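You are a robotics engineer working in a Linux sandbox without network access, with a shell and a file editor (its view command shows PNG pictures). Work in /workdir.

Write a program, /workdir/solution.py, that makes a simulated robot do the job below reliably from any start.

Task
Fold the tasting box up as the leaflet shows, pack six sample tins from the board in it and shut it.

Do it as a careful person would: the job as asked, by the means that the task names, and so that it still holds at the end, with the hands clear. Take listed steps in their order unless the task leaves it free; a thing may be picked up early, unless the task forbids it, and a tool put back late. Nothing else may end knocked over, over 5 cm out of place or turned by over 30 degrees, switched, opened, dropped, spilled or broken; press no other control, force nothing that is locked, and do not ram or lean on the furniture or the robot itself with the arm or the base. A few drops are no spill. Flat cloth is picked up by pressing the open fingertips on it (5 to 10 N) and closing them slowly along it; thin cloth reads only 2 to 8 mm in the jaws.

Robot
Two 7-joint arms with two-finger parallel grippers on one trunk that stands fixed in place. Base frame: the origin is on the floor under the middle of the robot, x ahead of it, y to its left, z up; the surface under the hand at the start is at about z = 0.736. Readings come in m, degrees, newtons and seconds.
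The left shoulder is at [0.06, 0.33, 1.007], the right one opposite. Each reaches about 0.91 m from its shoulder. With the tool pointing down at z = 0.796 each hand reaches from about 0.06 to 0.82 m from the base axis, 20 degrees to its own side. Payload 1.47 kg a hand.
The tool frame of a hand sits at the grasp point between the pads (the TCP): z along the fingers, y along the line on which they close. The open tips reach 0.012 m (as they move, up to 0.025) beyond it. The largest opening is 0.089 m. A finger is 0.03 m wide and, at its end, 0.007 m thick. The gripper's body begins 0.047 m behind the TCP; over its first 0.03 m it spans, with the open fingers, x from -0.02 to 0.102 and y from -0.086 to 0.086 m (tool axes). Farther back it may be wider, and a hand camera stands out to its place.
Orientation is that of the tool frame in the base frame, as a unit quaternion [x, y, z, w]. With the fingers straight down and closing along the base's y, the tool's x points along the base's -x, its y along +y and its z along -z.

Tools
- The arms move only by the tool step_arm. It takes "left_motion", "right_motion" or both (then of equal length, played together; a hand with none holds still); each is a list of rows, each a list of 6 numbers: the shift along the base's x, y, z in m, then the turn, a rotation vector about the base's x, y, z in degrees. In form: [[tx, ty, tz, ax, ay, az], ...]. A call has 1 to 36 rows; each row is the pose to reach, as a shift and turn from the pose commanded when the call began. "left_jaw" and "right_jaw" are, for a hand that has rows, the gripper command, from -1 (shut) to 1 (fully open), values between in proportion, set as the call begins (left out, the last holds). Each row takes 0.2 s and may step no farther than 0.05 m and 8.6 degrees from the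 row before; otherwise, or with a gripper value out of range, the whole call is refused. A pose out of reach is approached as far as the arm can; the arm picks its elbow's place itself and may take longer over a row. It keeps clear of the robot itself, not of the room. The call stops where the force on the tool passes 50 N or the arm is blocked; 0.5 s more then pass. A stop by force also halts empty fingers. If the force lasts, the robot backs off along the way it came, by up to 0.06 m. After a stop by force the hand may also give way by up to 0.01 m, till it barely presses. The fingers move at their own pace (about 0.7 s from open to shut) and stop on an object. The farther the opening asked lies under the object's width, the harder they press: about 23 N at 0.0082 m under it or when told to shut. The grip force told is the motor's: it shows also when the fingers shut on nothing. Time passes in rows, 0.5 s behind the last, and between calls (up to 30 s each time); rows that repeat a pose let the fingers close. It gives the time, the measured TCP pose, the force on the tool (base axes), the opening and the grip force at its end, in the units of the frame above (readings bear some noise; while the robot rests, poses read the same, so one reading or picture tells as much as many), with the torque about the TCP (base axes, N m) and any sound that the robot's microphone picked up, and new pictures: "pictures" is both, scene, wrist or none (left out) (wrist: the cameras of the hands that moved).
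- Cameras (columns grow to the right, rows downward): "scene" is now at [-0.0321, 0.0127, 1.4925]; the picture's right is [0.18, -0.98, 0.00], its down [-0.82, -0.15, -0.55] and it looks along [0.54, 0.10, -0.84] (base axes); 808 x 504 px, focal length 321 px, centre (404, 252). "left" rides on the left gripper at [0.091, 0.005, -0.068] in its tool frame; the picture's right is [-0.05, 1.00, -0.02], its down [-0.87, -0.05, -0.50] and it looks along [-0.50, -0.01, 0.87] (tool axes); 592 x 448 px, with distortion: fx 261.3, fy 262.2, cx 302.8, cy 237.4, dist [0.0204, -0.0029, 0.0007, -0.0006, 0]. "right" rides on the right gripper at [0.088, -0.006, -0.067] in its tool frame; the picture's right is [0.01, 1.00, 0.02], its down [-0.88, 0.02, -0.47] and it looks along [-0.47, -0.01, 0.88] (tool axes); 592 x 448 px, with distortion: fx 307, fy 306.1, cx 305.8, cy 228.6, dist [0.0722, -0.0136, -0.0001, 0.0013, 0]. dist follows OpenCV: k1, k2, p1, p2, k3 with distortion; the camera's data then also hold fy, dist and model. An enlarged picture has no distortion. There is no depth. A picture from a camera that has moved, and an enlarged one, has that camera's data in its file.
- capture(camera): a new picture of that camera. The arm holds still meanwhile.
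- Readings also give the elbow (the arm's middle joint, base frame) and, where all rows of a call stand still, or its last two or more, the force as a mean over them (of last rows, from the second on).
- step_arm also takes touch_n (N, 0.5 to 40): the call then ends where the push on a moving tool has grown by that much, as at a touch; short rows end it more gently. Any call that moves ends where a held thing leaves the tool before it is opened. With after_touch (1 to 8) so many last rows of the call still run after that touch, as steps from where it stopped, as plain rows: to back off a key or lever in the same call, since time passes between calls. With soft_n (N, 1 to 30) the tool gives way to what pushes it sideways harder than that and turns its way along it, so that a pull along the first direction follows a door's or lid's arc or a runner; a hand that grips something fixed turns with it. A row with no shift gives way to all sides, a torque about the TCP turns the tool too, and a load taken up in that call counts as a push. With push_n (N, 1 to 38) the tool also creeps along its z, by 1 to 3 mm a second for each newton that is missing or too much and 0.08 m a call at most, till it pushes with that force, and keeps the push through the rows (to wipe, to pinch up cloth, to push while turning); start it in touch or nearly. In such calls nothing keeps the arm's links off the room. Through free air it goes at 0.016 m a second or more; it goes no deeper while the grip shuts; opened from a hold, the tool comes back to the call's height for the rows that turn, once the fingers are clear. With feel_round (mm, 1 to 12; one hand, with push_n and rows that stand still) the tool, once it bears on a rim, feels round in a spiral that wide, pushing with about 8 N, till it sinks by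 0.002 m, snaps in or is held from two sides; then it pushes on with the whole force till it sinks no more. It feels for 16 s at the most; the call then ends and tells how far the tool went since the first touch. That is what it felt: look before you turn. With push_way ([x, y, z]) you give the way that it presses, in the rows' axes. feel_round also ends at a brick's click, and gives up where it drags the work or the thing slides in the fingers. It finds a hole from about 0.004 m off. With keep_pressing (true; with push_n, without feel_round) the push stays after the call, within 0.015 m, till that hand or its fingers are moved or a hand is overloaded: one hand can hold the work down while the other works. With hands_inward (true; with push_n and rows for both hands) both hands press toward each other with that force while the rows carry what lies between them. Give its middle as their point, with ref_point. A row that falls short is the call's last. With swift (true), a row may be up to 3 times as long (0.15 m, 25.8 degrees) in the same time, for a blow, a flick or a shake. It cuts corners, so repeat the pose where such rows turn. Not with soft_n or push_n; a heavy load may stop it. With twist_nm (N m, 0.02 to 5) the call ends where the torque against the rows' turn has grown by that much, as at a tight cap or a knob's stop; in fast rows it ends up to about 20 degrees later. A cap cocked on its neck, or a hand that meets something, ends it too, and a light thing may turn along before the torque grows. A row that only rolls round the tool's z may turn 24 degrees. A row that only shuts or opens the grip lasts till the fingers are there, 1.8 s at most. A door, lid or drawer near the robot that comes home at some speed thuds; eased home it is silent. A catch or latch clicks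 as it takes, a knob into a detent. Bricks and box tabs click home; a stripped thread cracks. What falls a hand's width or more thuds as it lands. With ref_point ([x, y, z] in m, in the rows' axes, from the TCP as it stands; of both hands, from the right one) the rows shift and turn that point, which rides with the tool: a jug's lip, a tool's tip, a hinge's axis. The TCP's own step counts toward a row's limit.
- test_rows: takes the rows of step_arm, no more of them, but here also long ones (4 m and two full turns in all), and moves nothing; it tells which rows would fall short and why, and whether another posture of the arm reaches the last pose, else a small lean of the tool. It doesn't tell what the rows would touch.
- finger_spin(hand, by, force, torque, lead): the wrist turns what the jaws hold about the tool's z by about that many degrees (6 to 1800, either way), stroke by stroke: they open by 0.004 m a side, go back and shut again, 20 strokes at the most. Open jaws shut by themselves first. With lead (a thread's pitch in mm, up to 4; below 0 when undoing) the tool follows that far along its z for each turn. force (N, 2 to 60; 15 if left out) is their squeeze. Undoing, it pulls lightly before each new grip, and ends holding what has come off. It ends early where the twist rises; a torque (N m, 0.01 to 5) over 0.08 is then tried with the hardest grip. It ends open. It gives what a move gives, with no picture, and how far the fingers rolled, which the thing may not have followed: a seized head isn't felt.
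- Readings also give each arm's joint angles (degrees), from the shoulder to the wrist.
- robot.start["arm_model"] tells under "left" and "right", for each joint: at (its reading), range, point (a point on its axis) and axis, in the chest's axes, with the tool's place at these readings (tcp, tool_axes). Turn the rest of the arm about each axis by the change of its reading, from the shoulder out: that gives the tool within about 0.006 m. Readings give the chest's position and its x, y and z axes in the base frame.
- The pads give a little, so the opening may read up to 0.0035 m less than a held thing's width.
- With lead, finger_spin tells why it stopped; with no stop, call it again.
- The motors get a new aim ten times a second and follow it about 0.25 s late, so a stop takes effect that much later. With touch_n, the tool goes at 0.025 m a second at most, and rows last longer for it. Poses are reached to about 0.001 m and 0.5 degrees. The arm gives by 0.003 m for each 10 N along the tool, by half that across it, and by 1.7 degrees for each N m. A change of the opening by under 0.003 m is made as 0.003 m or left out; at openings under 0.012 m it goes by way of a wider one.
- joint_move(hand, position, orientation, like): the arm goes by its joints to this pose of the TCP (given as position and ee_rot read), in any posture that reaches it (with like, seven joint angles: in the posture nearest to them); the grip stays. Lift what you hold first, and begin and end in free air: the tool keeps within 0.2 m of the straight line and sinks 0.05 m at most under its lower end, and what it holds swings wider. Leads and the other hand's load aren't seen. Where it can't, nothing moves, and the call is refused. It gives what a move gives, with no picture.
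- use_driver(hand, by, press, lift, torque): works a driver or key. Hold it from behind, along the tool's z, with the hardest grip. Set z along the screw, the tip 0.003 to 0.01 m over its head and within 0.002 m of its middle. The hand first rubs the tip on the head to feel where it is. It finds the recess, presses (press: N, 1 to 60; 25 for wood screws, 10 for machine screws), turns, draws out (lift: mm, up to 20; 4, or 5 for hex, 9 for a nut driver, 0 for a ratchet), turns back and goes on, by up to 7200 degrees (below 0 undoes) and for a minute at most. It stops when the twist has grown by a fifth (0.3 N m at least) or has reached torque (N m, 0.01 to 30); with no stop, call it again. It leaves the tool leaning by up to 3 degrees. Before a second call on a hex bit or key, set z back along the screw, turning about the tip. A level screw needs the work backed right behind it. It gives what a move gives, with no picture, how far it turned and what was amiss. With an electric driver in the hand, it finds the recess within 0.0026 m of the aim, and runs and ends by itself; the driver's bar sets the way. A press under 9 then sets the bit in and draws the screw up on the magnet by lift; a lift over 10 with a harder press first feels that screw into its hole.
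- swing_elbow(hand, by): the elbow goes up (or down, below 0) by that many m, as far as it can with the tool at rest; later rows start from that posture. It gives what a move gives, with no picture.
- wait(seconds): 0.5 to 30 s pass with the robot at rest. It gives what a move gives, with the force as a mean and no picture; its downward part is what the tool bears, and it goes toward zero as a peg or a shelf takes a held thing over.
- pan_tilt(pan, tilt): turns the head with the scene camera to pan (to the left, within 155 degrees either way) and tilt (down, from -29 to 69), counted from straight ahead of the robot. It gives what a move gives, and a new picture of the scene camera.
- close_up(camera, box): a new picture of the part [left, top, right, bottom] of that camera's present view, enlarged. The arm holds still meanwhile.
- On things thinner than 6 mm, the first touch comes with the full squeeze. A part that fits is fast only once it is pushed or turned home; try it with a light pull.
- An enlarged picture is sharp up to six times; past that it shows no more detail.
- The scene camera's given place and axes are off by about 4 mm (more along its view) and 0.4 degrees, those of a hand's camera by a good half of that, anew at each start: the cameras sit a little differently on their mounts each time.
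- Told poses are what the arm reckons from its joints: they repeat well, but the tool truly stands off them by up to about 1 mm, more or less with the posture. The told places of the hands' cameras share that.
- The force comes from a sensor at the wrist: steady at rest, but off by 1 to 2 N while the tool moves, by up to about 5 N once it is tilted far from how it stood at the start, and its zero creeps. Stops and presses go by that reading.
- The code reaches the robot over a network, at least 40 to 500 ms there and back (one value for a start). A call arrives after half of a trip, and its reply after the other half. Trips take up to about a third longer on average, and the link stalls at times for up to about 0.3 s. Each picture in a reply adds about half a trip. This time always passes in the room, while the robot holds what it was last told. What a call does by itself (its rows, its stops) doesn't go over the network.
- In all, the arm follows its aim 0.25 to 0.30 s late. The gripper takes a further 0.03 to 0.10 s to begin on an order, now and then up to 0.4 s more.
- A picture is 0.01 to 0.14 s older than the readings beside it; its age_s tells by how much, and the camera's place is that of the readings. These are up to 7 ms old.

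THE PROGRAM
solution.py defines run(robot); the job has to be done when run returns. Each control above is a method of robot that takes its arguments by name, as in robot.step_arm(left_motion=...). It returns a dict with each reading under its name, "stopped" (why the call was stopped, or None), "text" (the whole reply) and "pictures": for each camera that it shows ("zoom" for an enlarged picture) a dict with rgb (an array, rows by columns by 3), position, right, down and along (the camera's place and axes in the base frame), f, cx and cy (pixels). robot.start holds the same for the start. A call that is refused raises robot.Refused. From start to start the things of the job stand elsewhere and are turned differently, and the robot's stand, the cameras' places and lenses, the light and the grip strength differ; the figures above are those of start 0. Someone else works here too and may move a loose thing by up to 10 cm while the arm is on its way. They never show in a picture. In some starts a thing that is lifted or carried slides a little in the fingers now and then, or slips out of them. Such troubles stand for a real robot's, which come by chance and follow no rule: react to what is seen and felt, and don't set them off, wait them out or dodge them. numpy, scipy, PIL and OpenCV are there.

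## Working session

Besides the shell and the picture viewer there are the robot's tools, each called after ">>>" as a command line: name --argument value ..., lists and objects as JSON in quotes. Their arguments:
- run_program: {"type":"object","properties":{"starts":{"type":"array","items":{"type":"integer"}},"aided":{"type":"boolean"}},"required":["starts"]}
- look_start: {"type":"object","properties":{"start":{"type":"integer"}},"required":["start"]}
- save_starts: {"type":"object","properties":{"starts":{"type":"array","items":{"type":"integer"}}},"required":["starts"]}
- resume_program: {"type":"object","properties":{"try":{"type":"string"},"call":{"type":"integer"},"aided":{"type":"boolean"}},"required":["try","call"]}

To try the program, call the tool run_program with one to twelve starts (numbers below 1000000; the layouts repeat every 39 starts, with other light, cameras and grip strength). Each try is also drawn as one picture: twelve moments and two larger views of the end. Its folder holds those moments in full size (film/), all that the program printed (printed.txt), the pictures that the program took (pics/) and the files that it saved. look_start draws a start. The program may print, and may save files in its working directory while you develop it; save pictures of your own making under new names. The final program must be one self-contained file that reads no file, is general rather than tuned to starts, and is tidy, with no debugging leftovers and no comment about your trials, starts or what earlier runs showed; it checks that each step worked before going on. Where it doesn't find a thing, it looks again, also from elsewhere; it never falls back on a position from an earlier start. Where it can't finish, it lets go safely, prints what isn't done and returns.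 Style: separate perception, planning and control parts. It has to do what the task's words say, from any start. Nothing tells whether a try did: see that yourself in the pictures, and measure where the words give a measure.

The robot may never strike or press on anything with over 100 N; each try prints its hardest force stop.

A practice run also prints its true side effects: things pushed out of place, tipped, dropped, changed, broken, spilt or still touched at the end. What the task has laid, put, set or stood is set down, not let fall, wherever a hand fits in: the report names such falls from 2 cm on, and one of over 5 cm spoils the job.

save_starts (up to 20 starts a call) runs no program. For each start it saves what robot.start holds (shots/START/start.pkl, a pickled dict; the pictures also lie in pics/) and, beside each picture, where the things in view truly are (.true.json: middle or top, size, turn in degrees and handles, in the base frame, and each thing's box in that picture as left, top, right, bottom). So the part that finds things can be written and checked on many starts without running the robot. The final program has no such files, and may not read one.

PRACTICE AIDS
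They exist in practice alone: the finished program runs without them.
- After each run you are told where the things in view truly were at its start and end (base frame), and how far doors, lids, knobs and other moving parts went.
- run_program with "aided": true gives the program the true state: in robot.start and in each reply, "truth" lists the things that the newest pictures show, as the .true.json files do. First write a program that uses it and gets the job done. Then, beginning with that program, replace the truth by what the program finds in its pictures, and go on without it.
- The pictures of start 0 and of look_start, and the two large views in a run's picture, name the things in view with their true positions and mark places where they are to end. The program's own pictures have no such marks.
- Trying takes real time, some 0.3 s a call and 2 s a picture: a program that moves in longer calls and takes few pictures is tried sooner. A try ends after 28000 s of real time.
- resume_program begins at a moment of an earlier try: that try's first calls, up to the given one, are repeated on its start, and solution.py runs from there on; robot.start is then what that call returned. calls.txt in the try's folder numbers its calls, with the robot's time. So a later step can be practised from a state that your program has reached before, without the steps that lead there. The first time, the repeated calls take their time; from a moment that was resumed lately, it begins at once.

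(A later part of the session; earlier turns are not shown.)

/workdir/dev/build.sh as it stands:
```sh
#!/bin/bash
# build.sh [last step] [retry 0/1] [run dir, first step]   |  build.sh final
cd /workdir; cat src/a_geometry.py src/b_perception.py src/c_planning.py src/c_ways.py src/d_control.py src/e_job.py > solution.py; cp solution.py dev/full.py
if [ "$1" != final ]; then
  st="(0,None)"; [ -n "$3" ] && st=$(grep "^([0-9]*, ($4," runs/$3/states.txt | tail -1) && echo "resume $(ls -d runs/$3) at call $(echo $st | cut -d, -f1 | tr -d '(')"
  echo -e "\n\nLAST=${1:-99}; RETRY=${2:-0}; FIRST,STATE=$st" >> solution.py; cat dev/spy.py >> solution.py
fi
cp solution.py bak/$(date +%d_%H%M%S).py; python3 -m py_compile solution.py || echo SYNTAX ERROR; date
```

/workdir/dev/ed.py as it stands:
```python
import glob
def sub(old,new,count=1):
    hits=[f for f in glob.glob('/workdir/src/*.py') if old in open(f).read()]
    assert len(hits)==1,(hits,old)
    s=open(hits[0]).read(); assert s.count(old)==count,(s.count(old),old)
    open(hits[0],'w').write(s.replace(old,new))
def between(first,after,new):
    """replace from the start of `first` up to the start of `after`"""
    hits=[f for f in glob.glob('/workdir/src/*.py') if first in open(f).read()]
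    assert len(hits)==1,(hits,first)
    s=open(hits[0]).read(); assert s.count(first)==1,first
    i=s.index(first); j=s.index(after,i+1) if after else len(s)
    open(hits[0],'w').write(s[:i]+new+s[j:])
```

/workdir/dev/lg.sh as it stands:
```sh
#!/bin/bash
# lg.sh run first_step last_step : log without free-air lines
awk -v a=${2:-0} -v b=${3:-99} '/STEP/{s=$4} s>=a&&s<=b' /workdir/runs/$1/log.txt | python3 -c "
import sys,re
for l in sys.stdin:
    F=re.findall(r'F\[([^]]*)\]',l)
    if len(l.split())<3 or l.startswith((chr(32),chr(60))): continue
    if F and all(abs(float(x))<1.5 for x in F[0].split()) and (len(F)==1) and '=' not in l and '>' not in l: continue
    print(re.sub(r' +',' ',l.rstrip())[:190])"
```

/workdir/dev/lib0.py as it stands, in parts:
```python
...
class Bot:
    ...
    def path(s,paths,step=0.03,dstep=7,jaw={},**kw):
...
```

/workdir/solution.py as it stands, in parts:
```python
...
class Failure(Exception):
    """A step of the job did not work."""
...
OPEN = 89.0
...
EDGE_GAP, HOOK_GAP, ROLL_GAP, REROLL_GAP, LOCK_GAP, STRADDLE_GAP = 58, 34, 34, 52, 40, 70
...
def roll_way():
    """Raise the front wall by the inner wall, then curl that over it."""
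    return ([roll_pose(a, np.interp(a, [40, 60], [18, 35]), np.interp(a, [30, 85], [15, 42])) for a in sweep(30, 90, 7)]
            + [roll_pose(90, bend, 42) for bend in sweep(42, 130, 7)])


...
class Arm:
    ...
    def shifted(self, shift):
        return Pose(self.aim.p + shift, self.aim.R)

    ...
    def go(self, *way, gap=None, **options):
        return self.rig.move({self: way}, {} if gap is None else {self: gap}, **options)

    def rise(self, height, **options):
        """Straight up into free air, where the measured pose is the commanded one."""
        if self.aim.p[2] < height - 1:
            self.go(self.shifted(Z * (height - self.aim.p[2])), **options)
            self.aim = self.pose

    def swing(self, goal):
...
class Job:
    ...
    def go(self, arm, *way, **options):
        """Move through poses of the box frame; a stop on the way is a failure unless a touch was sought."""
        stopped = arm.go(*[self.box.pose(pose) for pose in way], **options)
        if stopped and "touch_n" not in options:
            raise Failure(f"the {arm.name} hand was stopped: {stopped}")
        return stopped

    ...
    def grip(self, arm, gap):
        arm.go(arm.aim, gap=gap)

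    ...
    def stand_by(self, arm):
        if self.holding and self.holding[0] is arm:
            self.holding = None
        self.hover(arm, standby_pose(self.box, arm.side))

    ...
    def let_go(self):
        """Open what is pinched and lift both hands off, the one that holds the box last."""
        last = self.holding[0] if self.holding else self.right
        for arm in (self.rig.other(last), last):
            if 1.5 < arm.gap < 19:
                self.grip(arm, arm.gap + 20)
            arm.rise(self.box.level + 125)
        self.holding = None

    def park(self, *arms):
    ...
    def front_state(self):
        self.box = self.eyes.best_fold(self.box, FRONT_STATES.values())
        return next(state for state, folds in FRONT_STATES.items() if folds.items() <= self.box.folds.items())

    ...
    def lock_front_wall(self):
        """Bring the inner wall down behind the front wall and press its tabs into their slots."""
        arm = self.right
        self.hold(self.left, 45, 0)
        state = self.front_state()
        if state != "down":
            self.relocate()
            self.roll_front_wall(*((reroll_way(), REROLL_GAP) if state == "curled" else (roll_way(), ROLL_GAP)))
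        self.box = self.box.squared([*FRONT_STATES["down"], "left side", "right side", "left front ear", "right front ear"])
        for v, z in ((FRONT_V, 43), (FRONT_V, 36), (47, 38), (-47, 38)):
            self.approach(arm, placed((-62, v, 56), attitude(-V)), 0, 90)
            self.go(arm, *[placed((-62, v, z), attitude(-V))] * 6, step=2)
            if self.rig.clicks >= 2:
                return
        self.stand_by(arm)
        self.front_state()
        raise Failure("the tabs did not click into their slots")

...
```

>>> resume_program --try "074_start18" --call 165 --aided true

```text
start 18: the program ran to its end; ended at 385 s after 34 calls; force stops 0; side effects: taster is still touched; taster roll is still touched; picture: runs/079_start18/film.png
truly, at the start (base frame, m): tasting box middle [0.545, 0.224, 0.748], turned -22.0 degrees; sample tin middle [0.522, -0.025, 0.767], turned -119.0 degrees; tasting box inside top [0.545, 0.225, 0.75], turned -22.0 degrees; sample tin middle [0.541, -0.141, 0.767], turned -60.0 degrees; sample tin middle [0.491, -0.088, 0.767], turned 31.0 degrees; sample tin middle [0.422, 0.023, 0.767], turned 158.0 degrees; sample tin middle [0.401, -0.083, 0.767], turned 174.0 degrees; sample tin middle [0.592, -0.032, 0.767], turned -42.0 degrees; tasting box left front ear middle [0.406, 0.178, 0.748], turned to -0.0 degrees (shut 90.0, open 0.0); tasting box left side middle [0.442, 0.266, 0.748], turned to 0.0 degrees (shut 90.0, open 0.0); tasting box front wall middle [0.509, 0.137, 0.748], turned to -0.0 degrees (shut 90.0, open 0.0); tasting box wall top middle [0.499, 0.112, 0.748], turned to -0.0 degrees (shut 90.0, open 0.0); tasting box inner wall middle [0.489, 0.087, 0.748], turned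 to 0.0 degrees (shut 90.0, open 0.0); board middle [0.497, -0.059, 0.752], turned -113.0 degrees; tasting box left back ear middle [0.477, 0.351, 0.748], turned to 0.0 degrees (shut 90.0, open 0.0); tasting box back wall middle [0.58, 0.31, 0.748], turned to -0.0 degrees (shut 90.0, open 0.0)
truly, at the end (base frame, m): tasting box middle [0.478, 0.263, 0.748], turned -25.0 degrees; tasting box inside top [0.479, 0.265, 0.75], turned -25.0 degrees; sample tin middle [0.541, -0.141, 0.767], turned -60.0 degrees; sample tin middle [0.422, 0.023, 0.767], turned 158.0 degrees; sample tin middle [0.401, -0.083, 0.767], turned 174.0 degrees; tasting box wall top middle [0.451, 0.204, 0.797], turned to 83.7 degrees (shut 90.0, open 0.0); tasting box back wall middle [0.518, 0.348, 0.748], turned to 0.0 degrees (shut 90.0, open 0.0); tasting box inner wall middle [0.452, 0.207, 0.773], turned to 95.4 degrees (shut 90.0, open 0.0); tasting box front wall middle [0.449, 0.201, 0.773], turned to 90.6 degrees (shut 90.0, open 0.0); tasting box left back ear middle [0.453, 0.35, 0.772], turned to 84.8 degrees (shut 90.0, open 0.0); tasting box right back ear middle [0.561, 0.3, 0.772], turned to 83.6 degrees (shut 90.0, open 0.0); tasting box left front ear middle [0.399, 0.228, 0.772], turned to 90.1 degrees (shut 90.0, open 0.0); tasting box right front ear middle [0.503, 0.179, 0.772], turned to 90.1 degrees (shut 90.0, open 0.0); tasting box left side middle [0.4, 0.299, 0.773], turned to 90.0 degrees (shut 90.0, open 0.0); tasting box right side middle [0.557, 0.227, 0.773], turned to 90.0 degrees (shut 90.0, open 0.0); tasting box lid middle [0.555, 0.428, 0.748], turned to -0.0 degrees (shut 90.0, open 0.0)
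truly, parts that move: tasting box left front ear turns from 90 (shut) to 0 (open) degrees: -0 at the start, -0 to 93.3 on the way, 90.1 at the end; tasting box left side turns from 90 (shut) to 0 (open) degrees: 0 at the start, 0 to 90 on the way, 90 at the end; tasting box front wall turns from 90 (shut) to 0 (open) degrees: -0 at the start, -0 to 90.7 on the way, 90.6 at the end; tasting box wall top turns from 90 (shut) to 0 (open) degrees: -0 at the start, -0 to 96.4 on the way, 83.7 at the end; tasting box inner wall turns from 90 (shut) to 0 (open) degrees: 0 at the start, 0 to 108.6 on the way, 95.4 at the end; tasting box left back ear turns from 90 (shut) to 0 (open) degrees: 0 at the start, 0 to 84.8 on the way, 84.8 at the end; tasting box back wall turns from 90 (shut) to 0 (open) degrees: -0 at the start, -0 to -0 on the way, 0 at the end; tasting box right back ear turns from 90 (shut) to 0 (open) degrees: 83.6 at the start, 83.6 to 83.6 on the way, 83.6 at the end
done
bw=0 Lbe=85 Rbe=84 Ls=87 Rs=85 lid=-0 Lfe=90 Rfe=90 in=95 top=84 fw=91
```

```bash
cd /workdir; dev/lg.sh 079_start18 9 11 | cut -c1-210 | tail -n +9
```

```text
174 343s R[-71.7 10.2 58.9] F[-1.9 0.9 1.1] g35 Lfe=90 Rfe=90 in=27 top=8 fw=90
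175 344s R[-66.8 10.3 57.1] F[-3.0 0.5 3.4] g35 in=34 top=12
176 345s R[-62.8 10.3 54.8] F[-3.0 0.9 5.1] g35 in=41 top=16
177 347s R[-59.9 10.4 52.3] F[-3.1 1.1 6.8] g36 Rfe=91 in=45 top=22
178 348s R[-59.0 10.3 47.9] F[-3.1 1.0 6.2] g35 Lfe=91 Rfe=92 top=34
179 349s R[-58.3 10.2 42.5] F[-2.8 0.6 5.9] g35 Lfe=93 Rfe=94 top=49
180 351s R[-58.2 9.9 38.9] F[-0.8 0.3 6.2] g35 in=44 top=56
181 352s R[-58.9 10.0 35.0] F[1.6 0.8 6.5] g36 Lfe=92 top=67 fw=90
182 354s R[-62.1 10.1 30.0] F[3.1 0.3 5.9] g36 Lfe=89 Rfe=89 top=84 fw=87
183 355s R[-62.6 10.0 28.3] F[3.0 0.7 5.7] g36 top=88
184 357s R[-62.5 10.0 28.2] F[2.8 -0.0 5.5] g36 in=42 top=89
185 359s R[-53.3 10.5 30.3] F[0.6 0.7 2.1] g40 in=34 top=84 fw=85
186 360s R[-51.2 9.7 29.0] F[0.2 -0.7 1.6] g40 in=35 top=88 fw=87
187 362s R[-51.3 10.6 25.0] F[1.3 0.7 1.4] g40 in=37 top=94
188 363s R[-51.0 10.4 5.6] F[2.3 0.6 1.0] g40 in=43 top=96 fw=88
189 369s L[42.6 -0.3 4.3] F[-0.0 -0.1 33.0] g0 R[-51.1 10.3 5.6] F[2.4 1.0 0.6] g40
190 371s R[-64.9 10.0 4.8] F[-0.5 -0.3 -0.2] g9 in=109 top=72 fw=90
191 372s R[-69.7 9.7 10.5] F[0.6 -0.3 -0.7] g20 in=101 top=78
192 375s R[-65.3 10.5 4.7] F[0.2 -0.1 -0.2] g20 > heard: click, click in=97 top=82
196 380s fit [477.1 262.6 65.2] q1.00 err[-0.9 -0.4 -0.5 0.2]
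198 385s R[-60.8 10.1 51.8] F[-4.5 1.7 11.4] g0 Lfe=90 Rfe=90 in=95 top=84
198 385s SAY done
198 385s END
198 385s SAY bw=0 Lbe=85 Rbe=84 Ls=87 Rs=85 lid=-0 Lfe=90 Rfe=90 in=95 top=84 fw=91
```

```bash
cd /workdir; python3 - <<'E'
import sys; sys.path.insert(0,'/workdir/dev')
from ed import *
sub('''else (roll_way(), ROLL_GAP)))
''','''else (roll_way(), ROLL_GAP)))
        if self.rig.clicks < 2:
            self.stand_by(arm)
            if self.front_state() != "down":
                raise Failure("the inner wall sprang out again")
''')
E
dev/build.sh 11 1 074_start18 10; cat >> solution.py <<'E'

def tweak(job):
    old=job.rig.wait
    def wait(s):
        job.rig.wait=old; raise Failure('test')
    job.rig.wait=wait
E
```

```text
resume runs/074_start18 at call 165
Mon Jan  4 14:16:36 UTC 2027
```

>>> resume_program --try "074_start18" --call 165 --aided true

```text
start 18: the program ran to its end; ended at 418 s after 78 calls; force stops 1, the hardest at 53 N; side effects: taster front is still touched; taster roll is still touched; taster inner is still touched; picture: runs/080_start18/film.png
truly, at the start (base frame, m): tasting box middle [0.545, 0.224, 0.748], turned -22.0 degrees; sample tin middle [0.522, -0.025, 0.767], turned -119.0 degrees; tasting box inside top [0.545, 0.225, 0.75], turned -22.0 degrees; sample tin middle [0.541, -0.141, 0.767], turned -60.0 degrees; sample tin middle [0.491, -0.088, 0.767], turned 31.0 degrees; sample tin middle [0.422, 0.023, 0.767], turned 158.0 degrees; sample tin middle [0.401, -0.083, 0.767], turned 174.0 degrees; sample tin middle [0.592, -0.032, 0.767], turned -42.0 degrees; tasting box left front ear middle [0.406, 0.178, 0.748], turned to -0.0 degrees (shut 90.0, open 0.0); tasting box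 left side middle [0.442, 0.266, 0.748], turned to 0.0 degrees (shut 90.0, open 0.0); tasting box front wall middle [0.509, 0.137, 0.748], turned to -0.0 degrees (shut 90.0, open 0.0); tasting box wall top middle [0.499, 0.112, 0.748], turned to -0.0 degrees (shut 90.0, open 0.0); tasting box inner wall middle [0.489, 0.087, 0.748], turned to 0.0 degrees (shut 90.0, open 0.0); board middle [0.497, -0.059, 0.752], turned -113.0 degrees; tasting box left back ear middle [0.477, 0.351, 0.748], turned to 0.0 degrees (shut 90.0, open 0.0); tasting box back wall middle [0.58, 0.31, 0.748], turned to -0.0 degrees (shut 90.0, open 0.0)
truly, at the end (base frame, m): tasting box middle [0.582, -0.339, 0.946], turned 0.0 degrees; sample tin middle [0.521, -0.028, 0.767], turned -119.0 degrees; tasting box inside top [0.582, -0.337, 0.946], turned 0.0 degrees; sample tin middle [0.491, -0.088, 0.767], turned 31.0 degrees; sample tin middle [0.422, 0.023, 0.767], turned 158.0 degrees; sample tin middle [0.401, -0.083, 0.767], turned 174.0 degrees; sample tin middle [0.592, -0.034, 0.767], turned -42.0 degrees; tasting box inner wall middle [0.581, -0.378, 1.038], turned to 96.8 degrees (shut 90.0, open 0.0); tasting box wall top middle [0.581, -0.4, 1.044], turned to 30.6 degrees (shut 90.0, open 0.0); tasting box front wall middle [0.581, -0.395, 1.017], turned to 32.0 degrees (shut 90.0, open 0.0); tasting box left front ear middle [0.524, -0.372, 1.01], turned to 85.6 degrees (shut 90.0, open 0.0); tasting box right front ear middle [0.639, -0.372, 1.011], turned to 85.6 degrees (shut 90.0, open 0.0); tasting box left side middle [0.495, -0.323, 0.963], turned to 90.0 degrees (shut 90.0, open 0.0); tasting box right side middle [0.668, -0.323, 0.964], turned to 90.0 degrees (shut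 90.0, open 0.0); tasting box left back ear middle [0.522, -0.273, 0.916], turned to 84.0 degrees (shut 90.0, open 0.0); tasting box right back ear middle [0.642, -0.273, 0.916], turned to 82.8 degrees (shut 90.0, open 0.0)
truly, parts that move: tasting box left front ear turns from 90 (shut) to 0 (open) degrees: -0 at the start, -0 to 91.7 on the way, 85.6 at the end; tasting box left side turns from 90 (shut) to 0 (open) degrees: 0 at the start, 0 to 90 on the way, 90 at the end; tasting box front wall turns from 90 (shut) to 0 (open) degrees: -0 at the start, -0 to 89.6 on the way, 32 at the end; tasting box wall top turns from 90 (shut) to 0 (open) degrees: -0 at the start, -0 to 96.4 on the way, 30.6 at the end; tasting box inner wall turns from 90 (shut) to 0 (open) degrees: 0 at the start, 0 to 96.8 on the way, 96.8 at the end; tasting box left back ear turns from 90 (shut) to 0 (open) degrees: 0 at the start, 0 to 84.8 on the way, 84 at the end; tasting box back wall turns from 90 (shut) to 0 (open) degrees: -0 at the start, -0 to 12.1 on the way, 12.1 at the end; tasting box right back ear turns from 90 (shut) to 0 (open) degrees: 83.6 at the start, 82.8 to 83.6 on the way, 82.8 at the end
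test; trying again
the box was not found; looking again
the box was not found; looking again
the box was not found; looking again
the box was not found; trying again
the box was not found; looking again
the box was not found; looking again
the box was not found; looking again
the box was not found; trying again
the box was not found; looking again
the box was not found; looking again
the box was not found; looking again
FAIL 10 Failure('the box was not found')
bw=12 Lbe=84 Rbe=83 Ls=90 Rs=90 lid=-0 Lfe=86 Rfe=86 in=97 top=31 fw=32
```

```bash
cd /workdir; dev/lg.sh 080_start18 9 11 | cut -c1-210 | tail -n +4 | head -50
```

```text
169 335s R[-170.3 10.0 111.2] F[0.1 -0.5 -0.5] g35 in=21 top=4
170 342s R[-59.4 9.6 35.1] F[0.7 0.4 6.5] g36 Lfe=92 Rfe=94 in=44 top=67 fw=90
171 344s R[-61.8 9.7 30.9] F[1.0 0.4 6.0] g36 Lfe=89 Rfe=90 in=42 top=82 fw=87
172 345s R[-62.8 9.6 28.4] F[2.3 -0.2 6.3] g36 in=41 top=90
173 347s R[-62.8 9.6 28.5] F[2.3 -0.2 6.5] g36
174 350s R[-50.8 9.8 6.4] F[2.5 -0.3 1.2] g40 in=43 top=96 fw=88
174 350s SAY test; trying again
175 352s R[-49.3 9.8 61.8] F[0.2 -0.7 2.5] g50 > stopped in row 3 (left hand): the force on the tool passed its limit at 53 N (the readings are from after the stop); the commanded pose is no
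176 353s L[38.0 -0.8 110.3] F[-0.4 -0.5 0.0] g0 R[-51.0 9.9 56.7] F[0.5 -0.3 -0.3] g50 Ls=90 Rs=90 in=65 top=55 fw=69
178 357s L[260.7 50.3 274.5] F[-0.1 0.2 0.2] g0 in=66 top=54
179 359s R[-51.0 9.6 141.6] F[0.3 -0.1 -0.8] g49 Lfe=88 Rfe=88 in=68 top=53 fw=55
180 363s R[-544.5 -353.2 276.5] F[0.3 -0.2 -0.8] g48 Lbe=84 Lfe=86 Rfe=86 in=80 top=42 fw=36
182 363s fit [604.1 -197.0 131.3] q0.14 err[22.1 146.0 -150.5 41.3] in=82 top=41 fw=35
183 363s fit [524.6 -114.3 -44.6] q0.12 err[-57.4 227.7 -150.5 -134.6] in=83
184 363s fit [604.3 -196.5 131.1] q0.14 err[22.3 145.5 -150.5 41.1] in=84 top=40 fw=34
185 363s fit [652.5 -255.5 128.0] q0.18 err[70.5 86.5 -150.5 38.0] in=85
186 363s fit [546.4 -158.5 -36.4] q0.23 err[-35.6 183.5 -150.5 -126.4] in=86 top=40
186 363s SAY the box was not found; looking again
189 369s fit [604.6 -192.9 131.0] q0.13 err[22.6 148.1 -150.5 41.0] in=88 top=39 fw=33
190 369s fit [524.9 -116.0 -39.3] q0.11 err[-57.1 225.0 -150.5 -129.3]
191 369s fit [603.9 -196.3 137.2] q0.21 err[21.9 144.7 -150.5 47.2]
192 369s fit [649.5 -250.6 128.5] q0.19 err[67.5 90.4 -150.5 38.5] in=88
193 369s fit [545.3 -156.1 -36.1] q0.20 err[-36.7 184.9 -150.5 -126.1]
193 369s SAY the box was not found; looking again
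196 375s fit [607.2 -197.0 131.5] q0.14 err[25.2 143.0 -150.5 41.5] in=89 top=38
197 375s fit [524.7 -115.3 -39.9] q0.12 err[-57.3 224.7 -150.5 -129.9]
198 375s fit [607.3 -196.9 131.6] q0.14 err[25.3 143.1 -150.5 41.6]
199 375s fit [652.7 -254.9 127.8] q0.20 err[70.7 85.1 -150.5 37.8]
200 375s fit [549.6 -160.9 -36.1] q0.18 err[-32.4 179.1 -150.5 -126.1] fw=32
200 375s SAY the box was not found; looking again
200 375s SAY the box was not found; trying again
203 381s fit [607.3 -196.7 131.9] q0.13 err[25.3 143.3 -150.5 41.9]
204 381s fit [523.9 -115.1 -45.0] q0.16 err[-58.1 224.9 -150.5 -135.0]
205 381s fit [607.0 -196.7 131.7] q0.12 err[25.0 143.3 -150.5 41.7]
206 381s fit [652.4 -254.8 128.0] q0.21 err[70.4 85.2 -150.5 38.0]
207 381s fit [545.8 -157.6 -36.3] q0.20 err[-36.2 182.4 -150.5 -126.3]
207 381s SAY the box was not found; looking again
210 387s fit [604.7 -192.6 130.9] q0.13 err[22.7 147.4 -150.5 40.9]
211 387s fit [525.1 -115.4 -39.6] q0.12 err[-56.9 224.6 -150.5 -129.6]
212 387s fit [604.2 -196.0 137.3] q0.20 err[22.2 144.0 -150.5 47.3]
213 387s fit [649.4 -250.5 128.5] q0.21 err[67.4 89.5 -150.5 38.5]
214 387s fit [545.7 -156.0 -36.1] q0.19 err[-36.3 184.0 -150.5 -126.1]
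214 387s SAY the box was not found; looking again
217 394s fit [605.1 -193.6 130.9] q0.12 err[23.1 146.4 -150.5 40.9]
218 394s fit [524.7 -115.4 -39.8] q0.12 err[-57.3 224.6 -150.5 -129.8]
219 394s fit [605.0 -193.8 130.8] q0.13 err[23.0 146.2 -150.5 40.8]
220 394s fit [652.7 -254.9 127.8] q0.19 err[70.7 85.1 -150.5 37.8]
221 394s fit [549.7 -160.9 -35.9] q0.20 err[-32.3 179.1 -150.5 -125.9]
221 394s SAY the box was not found; looking again
221 394s SAY the box was not found; trying again
```

```bash
cd /workdir; python3 - <<'E'
import sys; sys.path.insert(0,'/workdir/dev')
from ed import *
sub('''        """Open what is pinched and lift both hands off, the one that holds the box last."""''','''        """Open what is pinched or caught and lift both hands off, the one that holds the box last."""''')
sub('''                self.grip(arm, arm.gap + 20)
''','''                self.grip(arm, arm.gap + 20)
            if arm.gap > 1.5 and arm.rise(self.box.level + 85, touch_n=8):
                self.grip(arm, OPEN)
''')
sub('''            self.go(self.shifted(Z * (height - self.aim.p[2])), **options)
            self.aim = self.pose
''','''            stop = self.go(self.shifted(Z * (height - self.aim.p[2])), **options)
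            self.aim = self.pose
            return stop
        return None
''')
E
tail -7 solution.py > /tmp/t.py; dev/build.sh 11 1 074_start18 10; cat /tmp/t.py >> solution.py; tail -9 solution.py
```

```text
resume runs/074_start18 at call 165
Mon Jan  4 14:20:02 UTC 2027
    return f
spy_on(Eyes,'glints',lambda s,r,*a:log('  glints',*['%.2f'%k+fmt(a[-1].local(t)[:2]) for k,t in r])); spy_on(TinFit,'pose',note_tin('pose'))
spy_on(Eyes,'glints',lambda s,r,*a:log('  glints',*['%.2f'%k+fmt(a[-1].local(t)[:2]) for k,t in r])); spy_on(TinFit,'pose',note_tin('pose'))

def tweak(job):
    old=job.rig.wait
    def wait(s):
        job.rig.wait=old; raise Failure('test')
    job.rig.wait=wait
```

>>> resume_program --try "074_start18" --call 165 --aided true

```text
start 18: the program ran to its end; ended at 414 s after 44 calls; force stops 0; side effects: taster is still touched; taster roll is still touched; picture: runs/081_start18/film.png
truly, at the start (base frame, m): tasting box middle [0.545, 0.224, 0.748], turned -22.0 degrees; sample tin middle [0.522, -0.025, 0.767], turned -119.0 degrees; tasting box inside top [0.545, 0.225, 0.75], turned -22.0 degrees; sample tin middle [0.541, -0.141, 0.767], turned -60.0 degrees; sample tin middle [0.491, -0.088, 0.767], turned 31.0 degrees; sample tin middle [0.422, 0.023, 0.767], turned 158.0 degrees; sample tin middle [0.401, -0.083, 0.767], turned 174.0 degrees; sample tin middle [0.592, -0.032, 0.767], turned -42.0 degrees; tasting box left front ear middle [0.406, 0.178, 0.748], turned to -0.0 degrees (shut 90.0, open 0.0); tasting box left side middle [0.442, 0.266, 0.748], turned to 0.0 degrees (shut 90.0, open 0.0); tasting box front wall middle [0.509, 0.137, 0.748], turned to -0.0 degrees (shut 90.0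, open 0.0); tasting box wall top middle [0.499, 0.112, 0.748], turned to -0.0 degrees (shut 90.0, open 0.0); tasting box inner wall middle [0.489, 0.087, 0.748], turned to 0.0 degrees (shut 90.0, open 0.0); board middle [0.497, -0.059, 0.752], turned -113.0 degrees; tasting box left back ear middle [0.477, 0.351, 0.748], turned to 0.0 degrees (shut 90.0, open 0.0); tasting box back wall middle [0.58, 0.31, 0.748], turned to -0.0 degrees (shut 90.0, open 0.0)
truly, at the end (base frame, m): tasting box middle [0.475, 0.263, 0.748], turned -25.0 degrees; tasting box inside top [0.476, 0.265, 0.75], turned -25.0 degrees; sample tin middle [0.541, -0.141, 0.767], turned -60.0 degrees; sample tin middle [0.422, 0.023, 0.767], turned 158.0 degrees; sample tin middle [0.401, -0.083, 0.767], turned 174.0 degrees; tasting box wall top middle [0.448, 0.204, 0.797], turned to 82.4 degrees (shut 90.0, open 0.0); tasting box back wall middle [0.514, 0.348, 0.748], turned to 0.0 degrees (shut 90.0, open 0.0); tasting box inner wall middle [0.449, 0.207, 0.774], turned to 96.7 degrees (shut 90.0, open 0.0); tasting box front wall middle [0.446, 0.201, 0.773], turned to 90.5 degrees (shut 90.0, open 0.0); tasting box left back ear middle [0.45, 0.35, 0.772], turned to 84.8 degrees (shut 90.0, open 0.0); tasting box right back ear middle [0.558, 0.3, 0.772], turned to 83.6 degrees (shut 90.0, open 0.0); tasting box left front ear middle [0.395, 0.228, 0.772], turned to 90.1 degrees (shut 90.0, open 0.0); tasting box right front ear middle [0.499, 0.179, 0.772], turned to 90.1 degrees (shut 90.0, open 0.0); tasting box left side middle [0.397, 0.3, 0.773], turned to 90.0 degrees (shut 90.0, open 0.0); tasting box right side middle [0.553, 0.227, 0.773], turned to 90.0 degrees (shut 90.0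, open 0.0); tasting box lid middle [0.552, 0.428, 0.748], turned to -0.0 degrees (shut 90.0, open 0.0)
truly, parts that move: tasting box left front ear turns from 90 (shut) to 0 (open) degrees: -0 at the start, -0 to 91.8 on the way, 90.1 at the end; tasting box left side turns from 90 (shut) to 0 (open) degrees: 0 at the start, 0 to 90 on the way, 90 at the end; tasting box front wall turns from 90 (shut) to 0 (open) degrees: -0 at the start, -0 to 90.5 on the way, 90.5 at the end; tasting box wall top turns from 90 (shut) to 0 (open) degrees: -0 at the start, -0 to 96.4 on the way, 82.4 at the end; tasting box inner wall turns from 90 (shut) to 0 (open) degrees: 0 at the start, 0 to 109.6 on the way, 96.7 at the end; tasting box left back ear turns from 90 (shut) to 0 (open) degrees: 0 at the start, 0 to 84.8 on the way, 84.8 at the end; tasting box back wall turns from 90 (shut) to 0 (open) degrees: -0 at the start, -0 to -0 on the way, 0 at the end; tasting box right back ear turns from 90 (shut) to 0 (open) degrees: 83.6 at the start, 83.6 to 83.6 on the way, 83.6 at the end
test; trying again
done
bw=0 Lbe=85 Rbe=84 Ls=90 Rs=90 lid=-0 Lfe=90 Rfe=90 in=97 top=82 fw=90 tuck=0 Lw=0
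```

```bash
cd /workdir; dev/lg.sh 081_start18 9 11 | cut -c1-170 | tail -n +9 | head -50
```

```text
174 350s R[-51.2 10.6 6.4] F[2.0 -0.4 1.1] g40 in=43 top=96 fw=88
174 350s SAY test; trying again
175 351s R[-50.7 10.7 7.9] F[3.3 -0.5 1.2] g40 > stopped in row 1 (right hand): the force on the tool changed by as much as was asked; the commanded pose now lies on the 
176 353s R[-52.3 10.0 18.8] F[-0.3 -0.6 0.1] g89 Lfe=88 Rfe=88 in=24 top=60 fw=60
177 354s R[-51.4 10.4 112.1] F[0.2 -0.1 -0.1] g89 Ls=90 Rs=90 top=53 fw=49
178 356s L[38.6 5.5 90.7] F[-0.3 -0.6 0.1] g0 Lfe=87 Rfe=87
184 365s fit [473.0 262.2 65.2] q0.87 err[-1.0 -0.8 -0.5 0.2]
187 372s fit [473.2 262.0 65.3] q0.85 err[-0.8 -1.0 -0.5 0.3]
189 377s L[42.0 -0.4 4.5] F[-2.3 0.8 29.9] g0
190 377s fit [473.3 262.2 65.3] q0.85 err[-1.7 -0.8 -0.5 0.3]
191 377s angle {'front wall': 51, 'rim': 52, 'inner wall': 66}
192 377s fit [473.3 262.1 65.3] q0.96 err[-1.7 -0.9 -0.5 0.3]
194 384s R[-54.4 10.3 26.9] F[0.9 -0.8 1.8] g53 Lfe=89 Rfe=89 in=35 top=80 fw=78
195 386s R[-54.4 10.3 26.6] F[0.6 -0.9 2.8] g53
196 387s R[-54.5 10.3 26.5] F[2.2 -0.7 2.4] g53
197 389s R[-54.2 10.4 26.0] F[-0.3 0.3 3.7] g53 in=36
198 392s R[-52.1 10.3 5.9] F[1.8 -0.3 0.8] g40 in=46 top=95 fw=88
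199 398s L[42.3 -0.6 4.4] F[-2.3 1.4 34.1] g0 R[-51.8 10.3 6.2] F[2.2 0.1 0.3] g40
200 400s R[-64.8 10.1 5.1] F[3.9 -1.1 -0.1] g9 in=110 top=70 fw=90
201 401s R[-69.5 10.7 11.1] F[1.6 -0.3 0.7] g21 in=99 top=80
202 404s R[-66.7 10.4 5.0] F[0.2 -0.0 -0.2] g20 > heard: click, click in=97 top=82
206 408s fit [473.9 262.7 65.1] q1.00 err[-1.1 -0.3 -0.5 0.1]
208 413s R[-60.4 9.8 51.7] F[-3.0 0.0 10.1] g0 Lfe=90 Rfe=90
208 413s SAY done
208 413s END
208 413s SAY bw=0 Lbe=85 Rbe=84 Ls=90 Rs=90 lid=-0 Lfe=90 Rfe=90 in=97 top=82 fw=90 tuck=0 Lw=0
```

```bash
cd /workdir; dev/build.sh 99 1
```

```text
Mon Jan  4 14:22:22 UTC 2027
```

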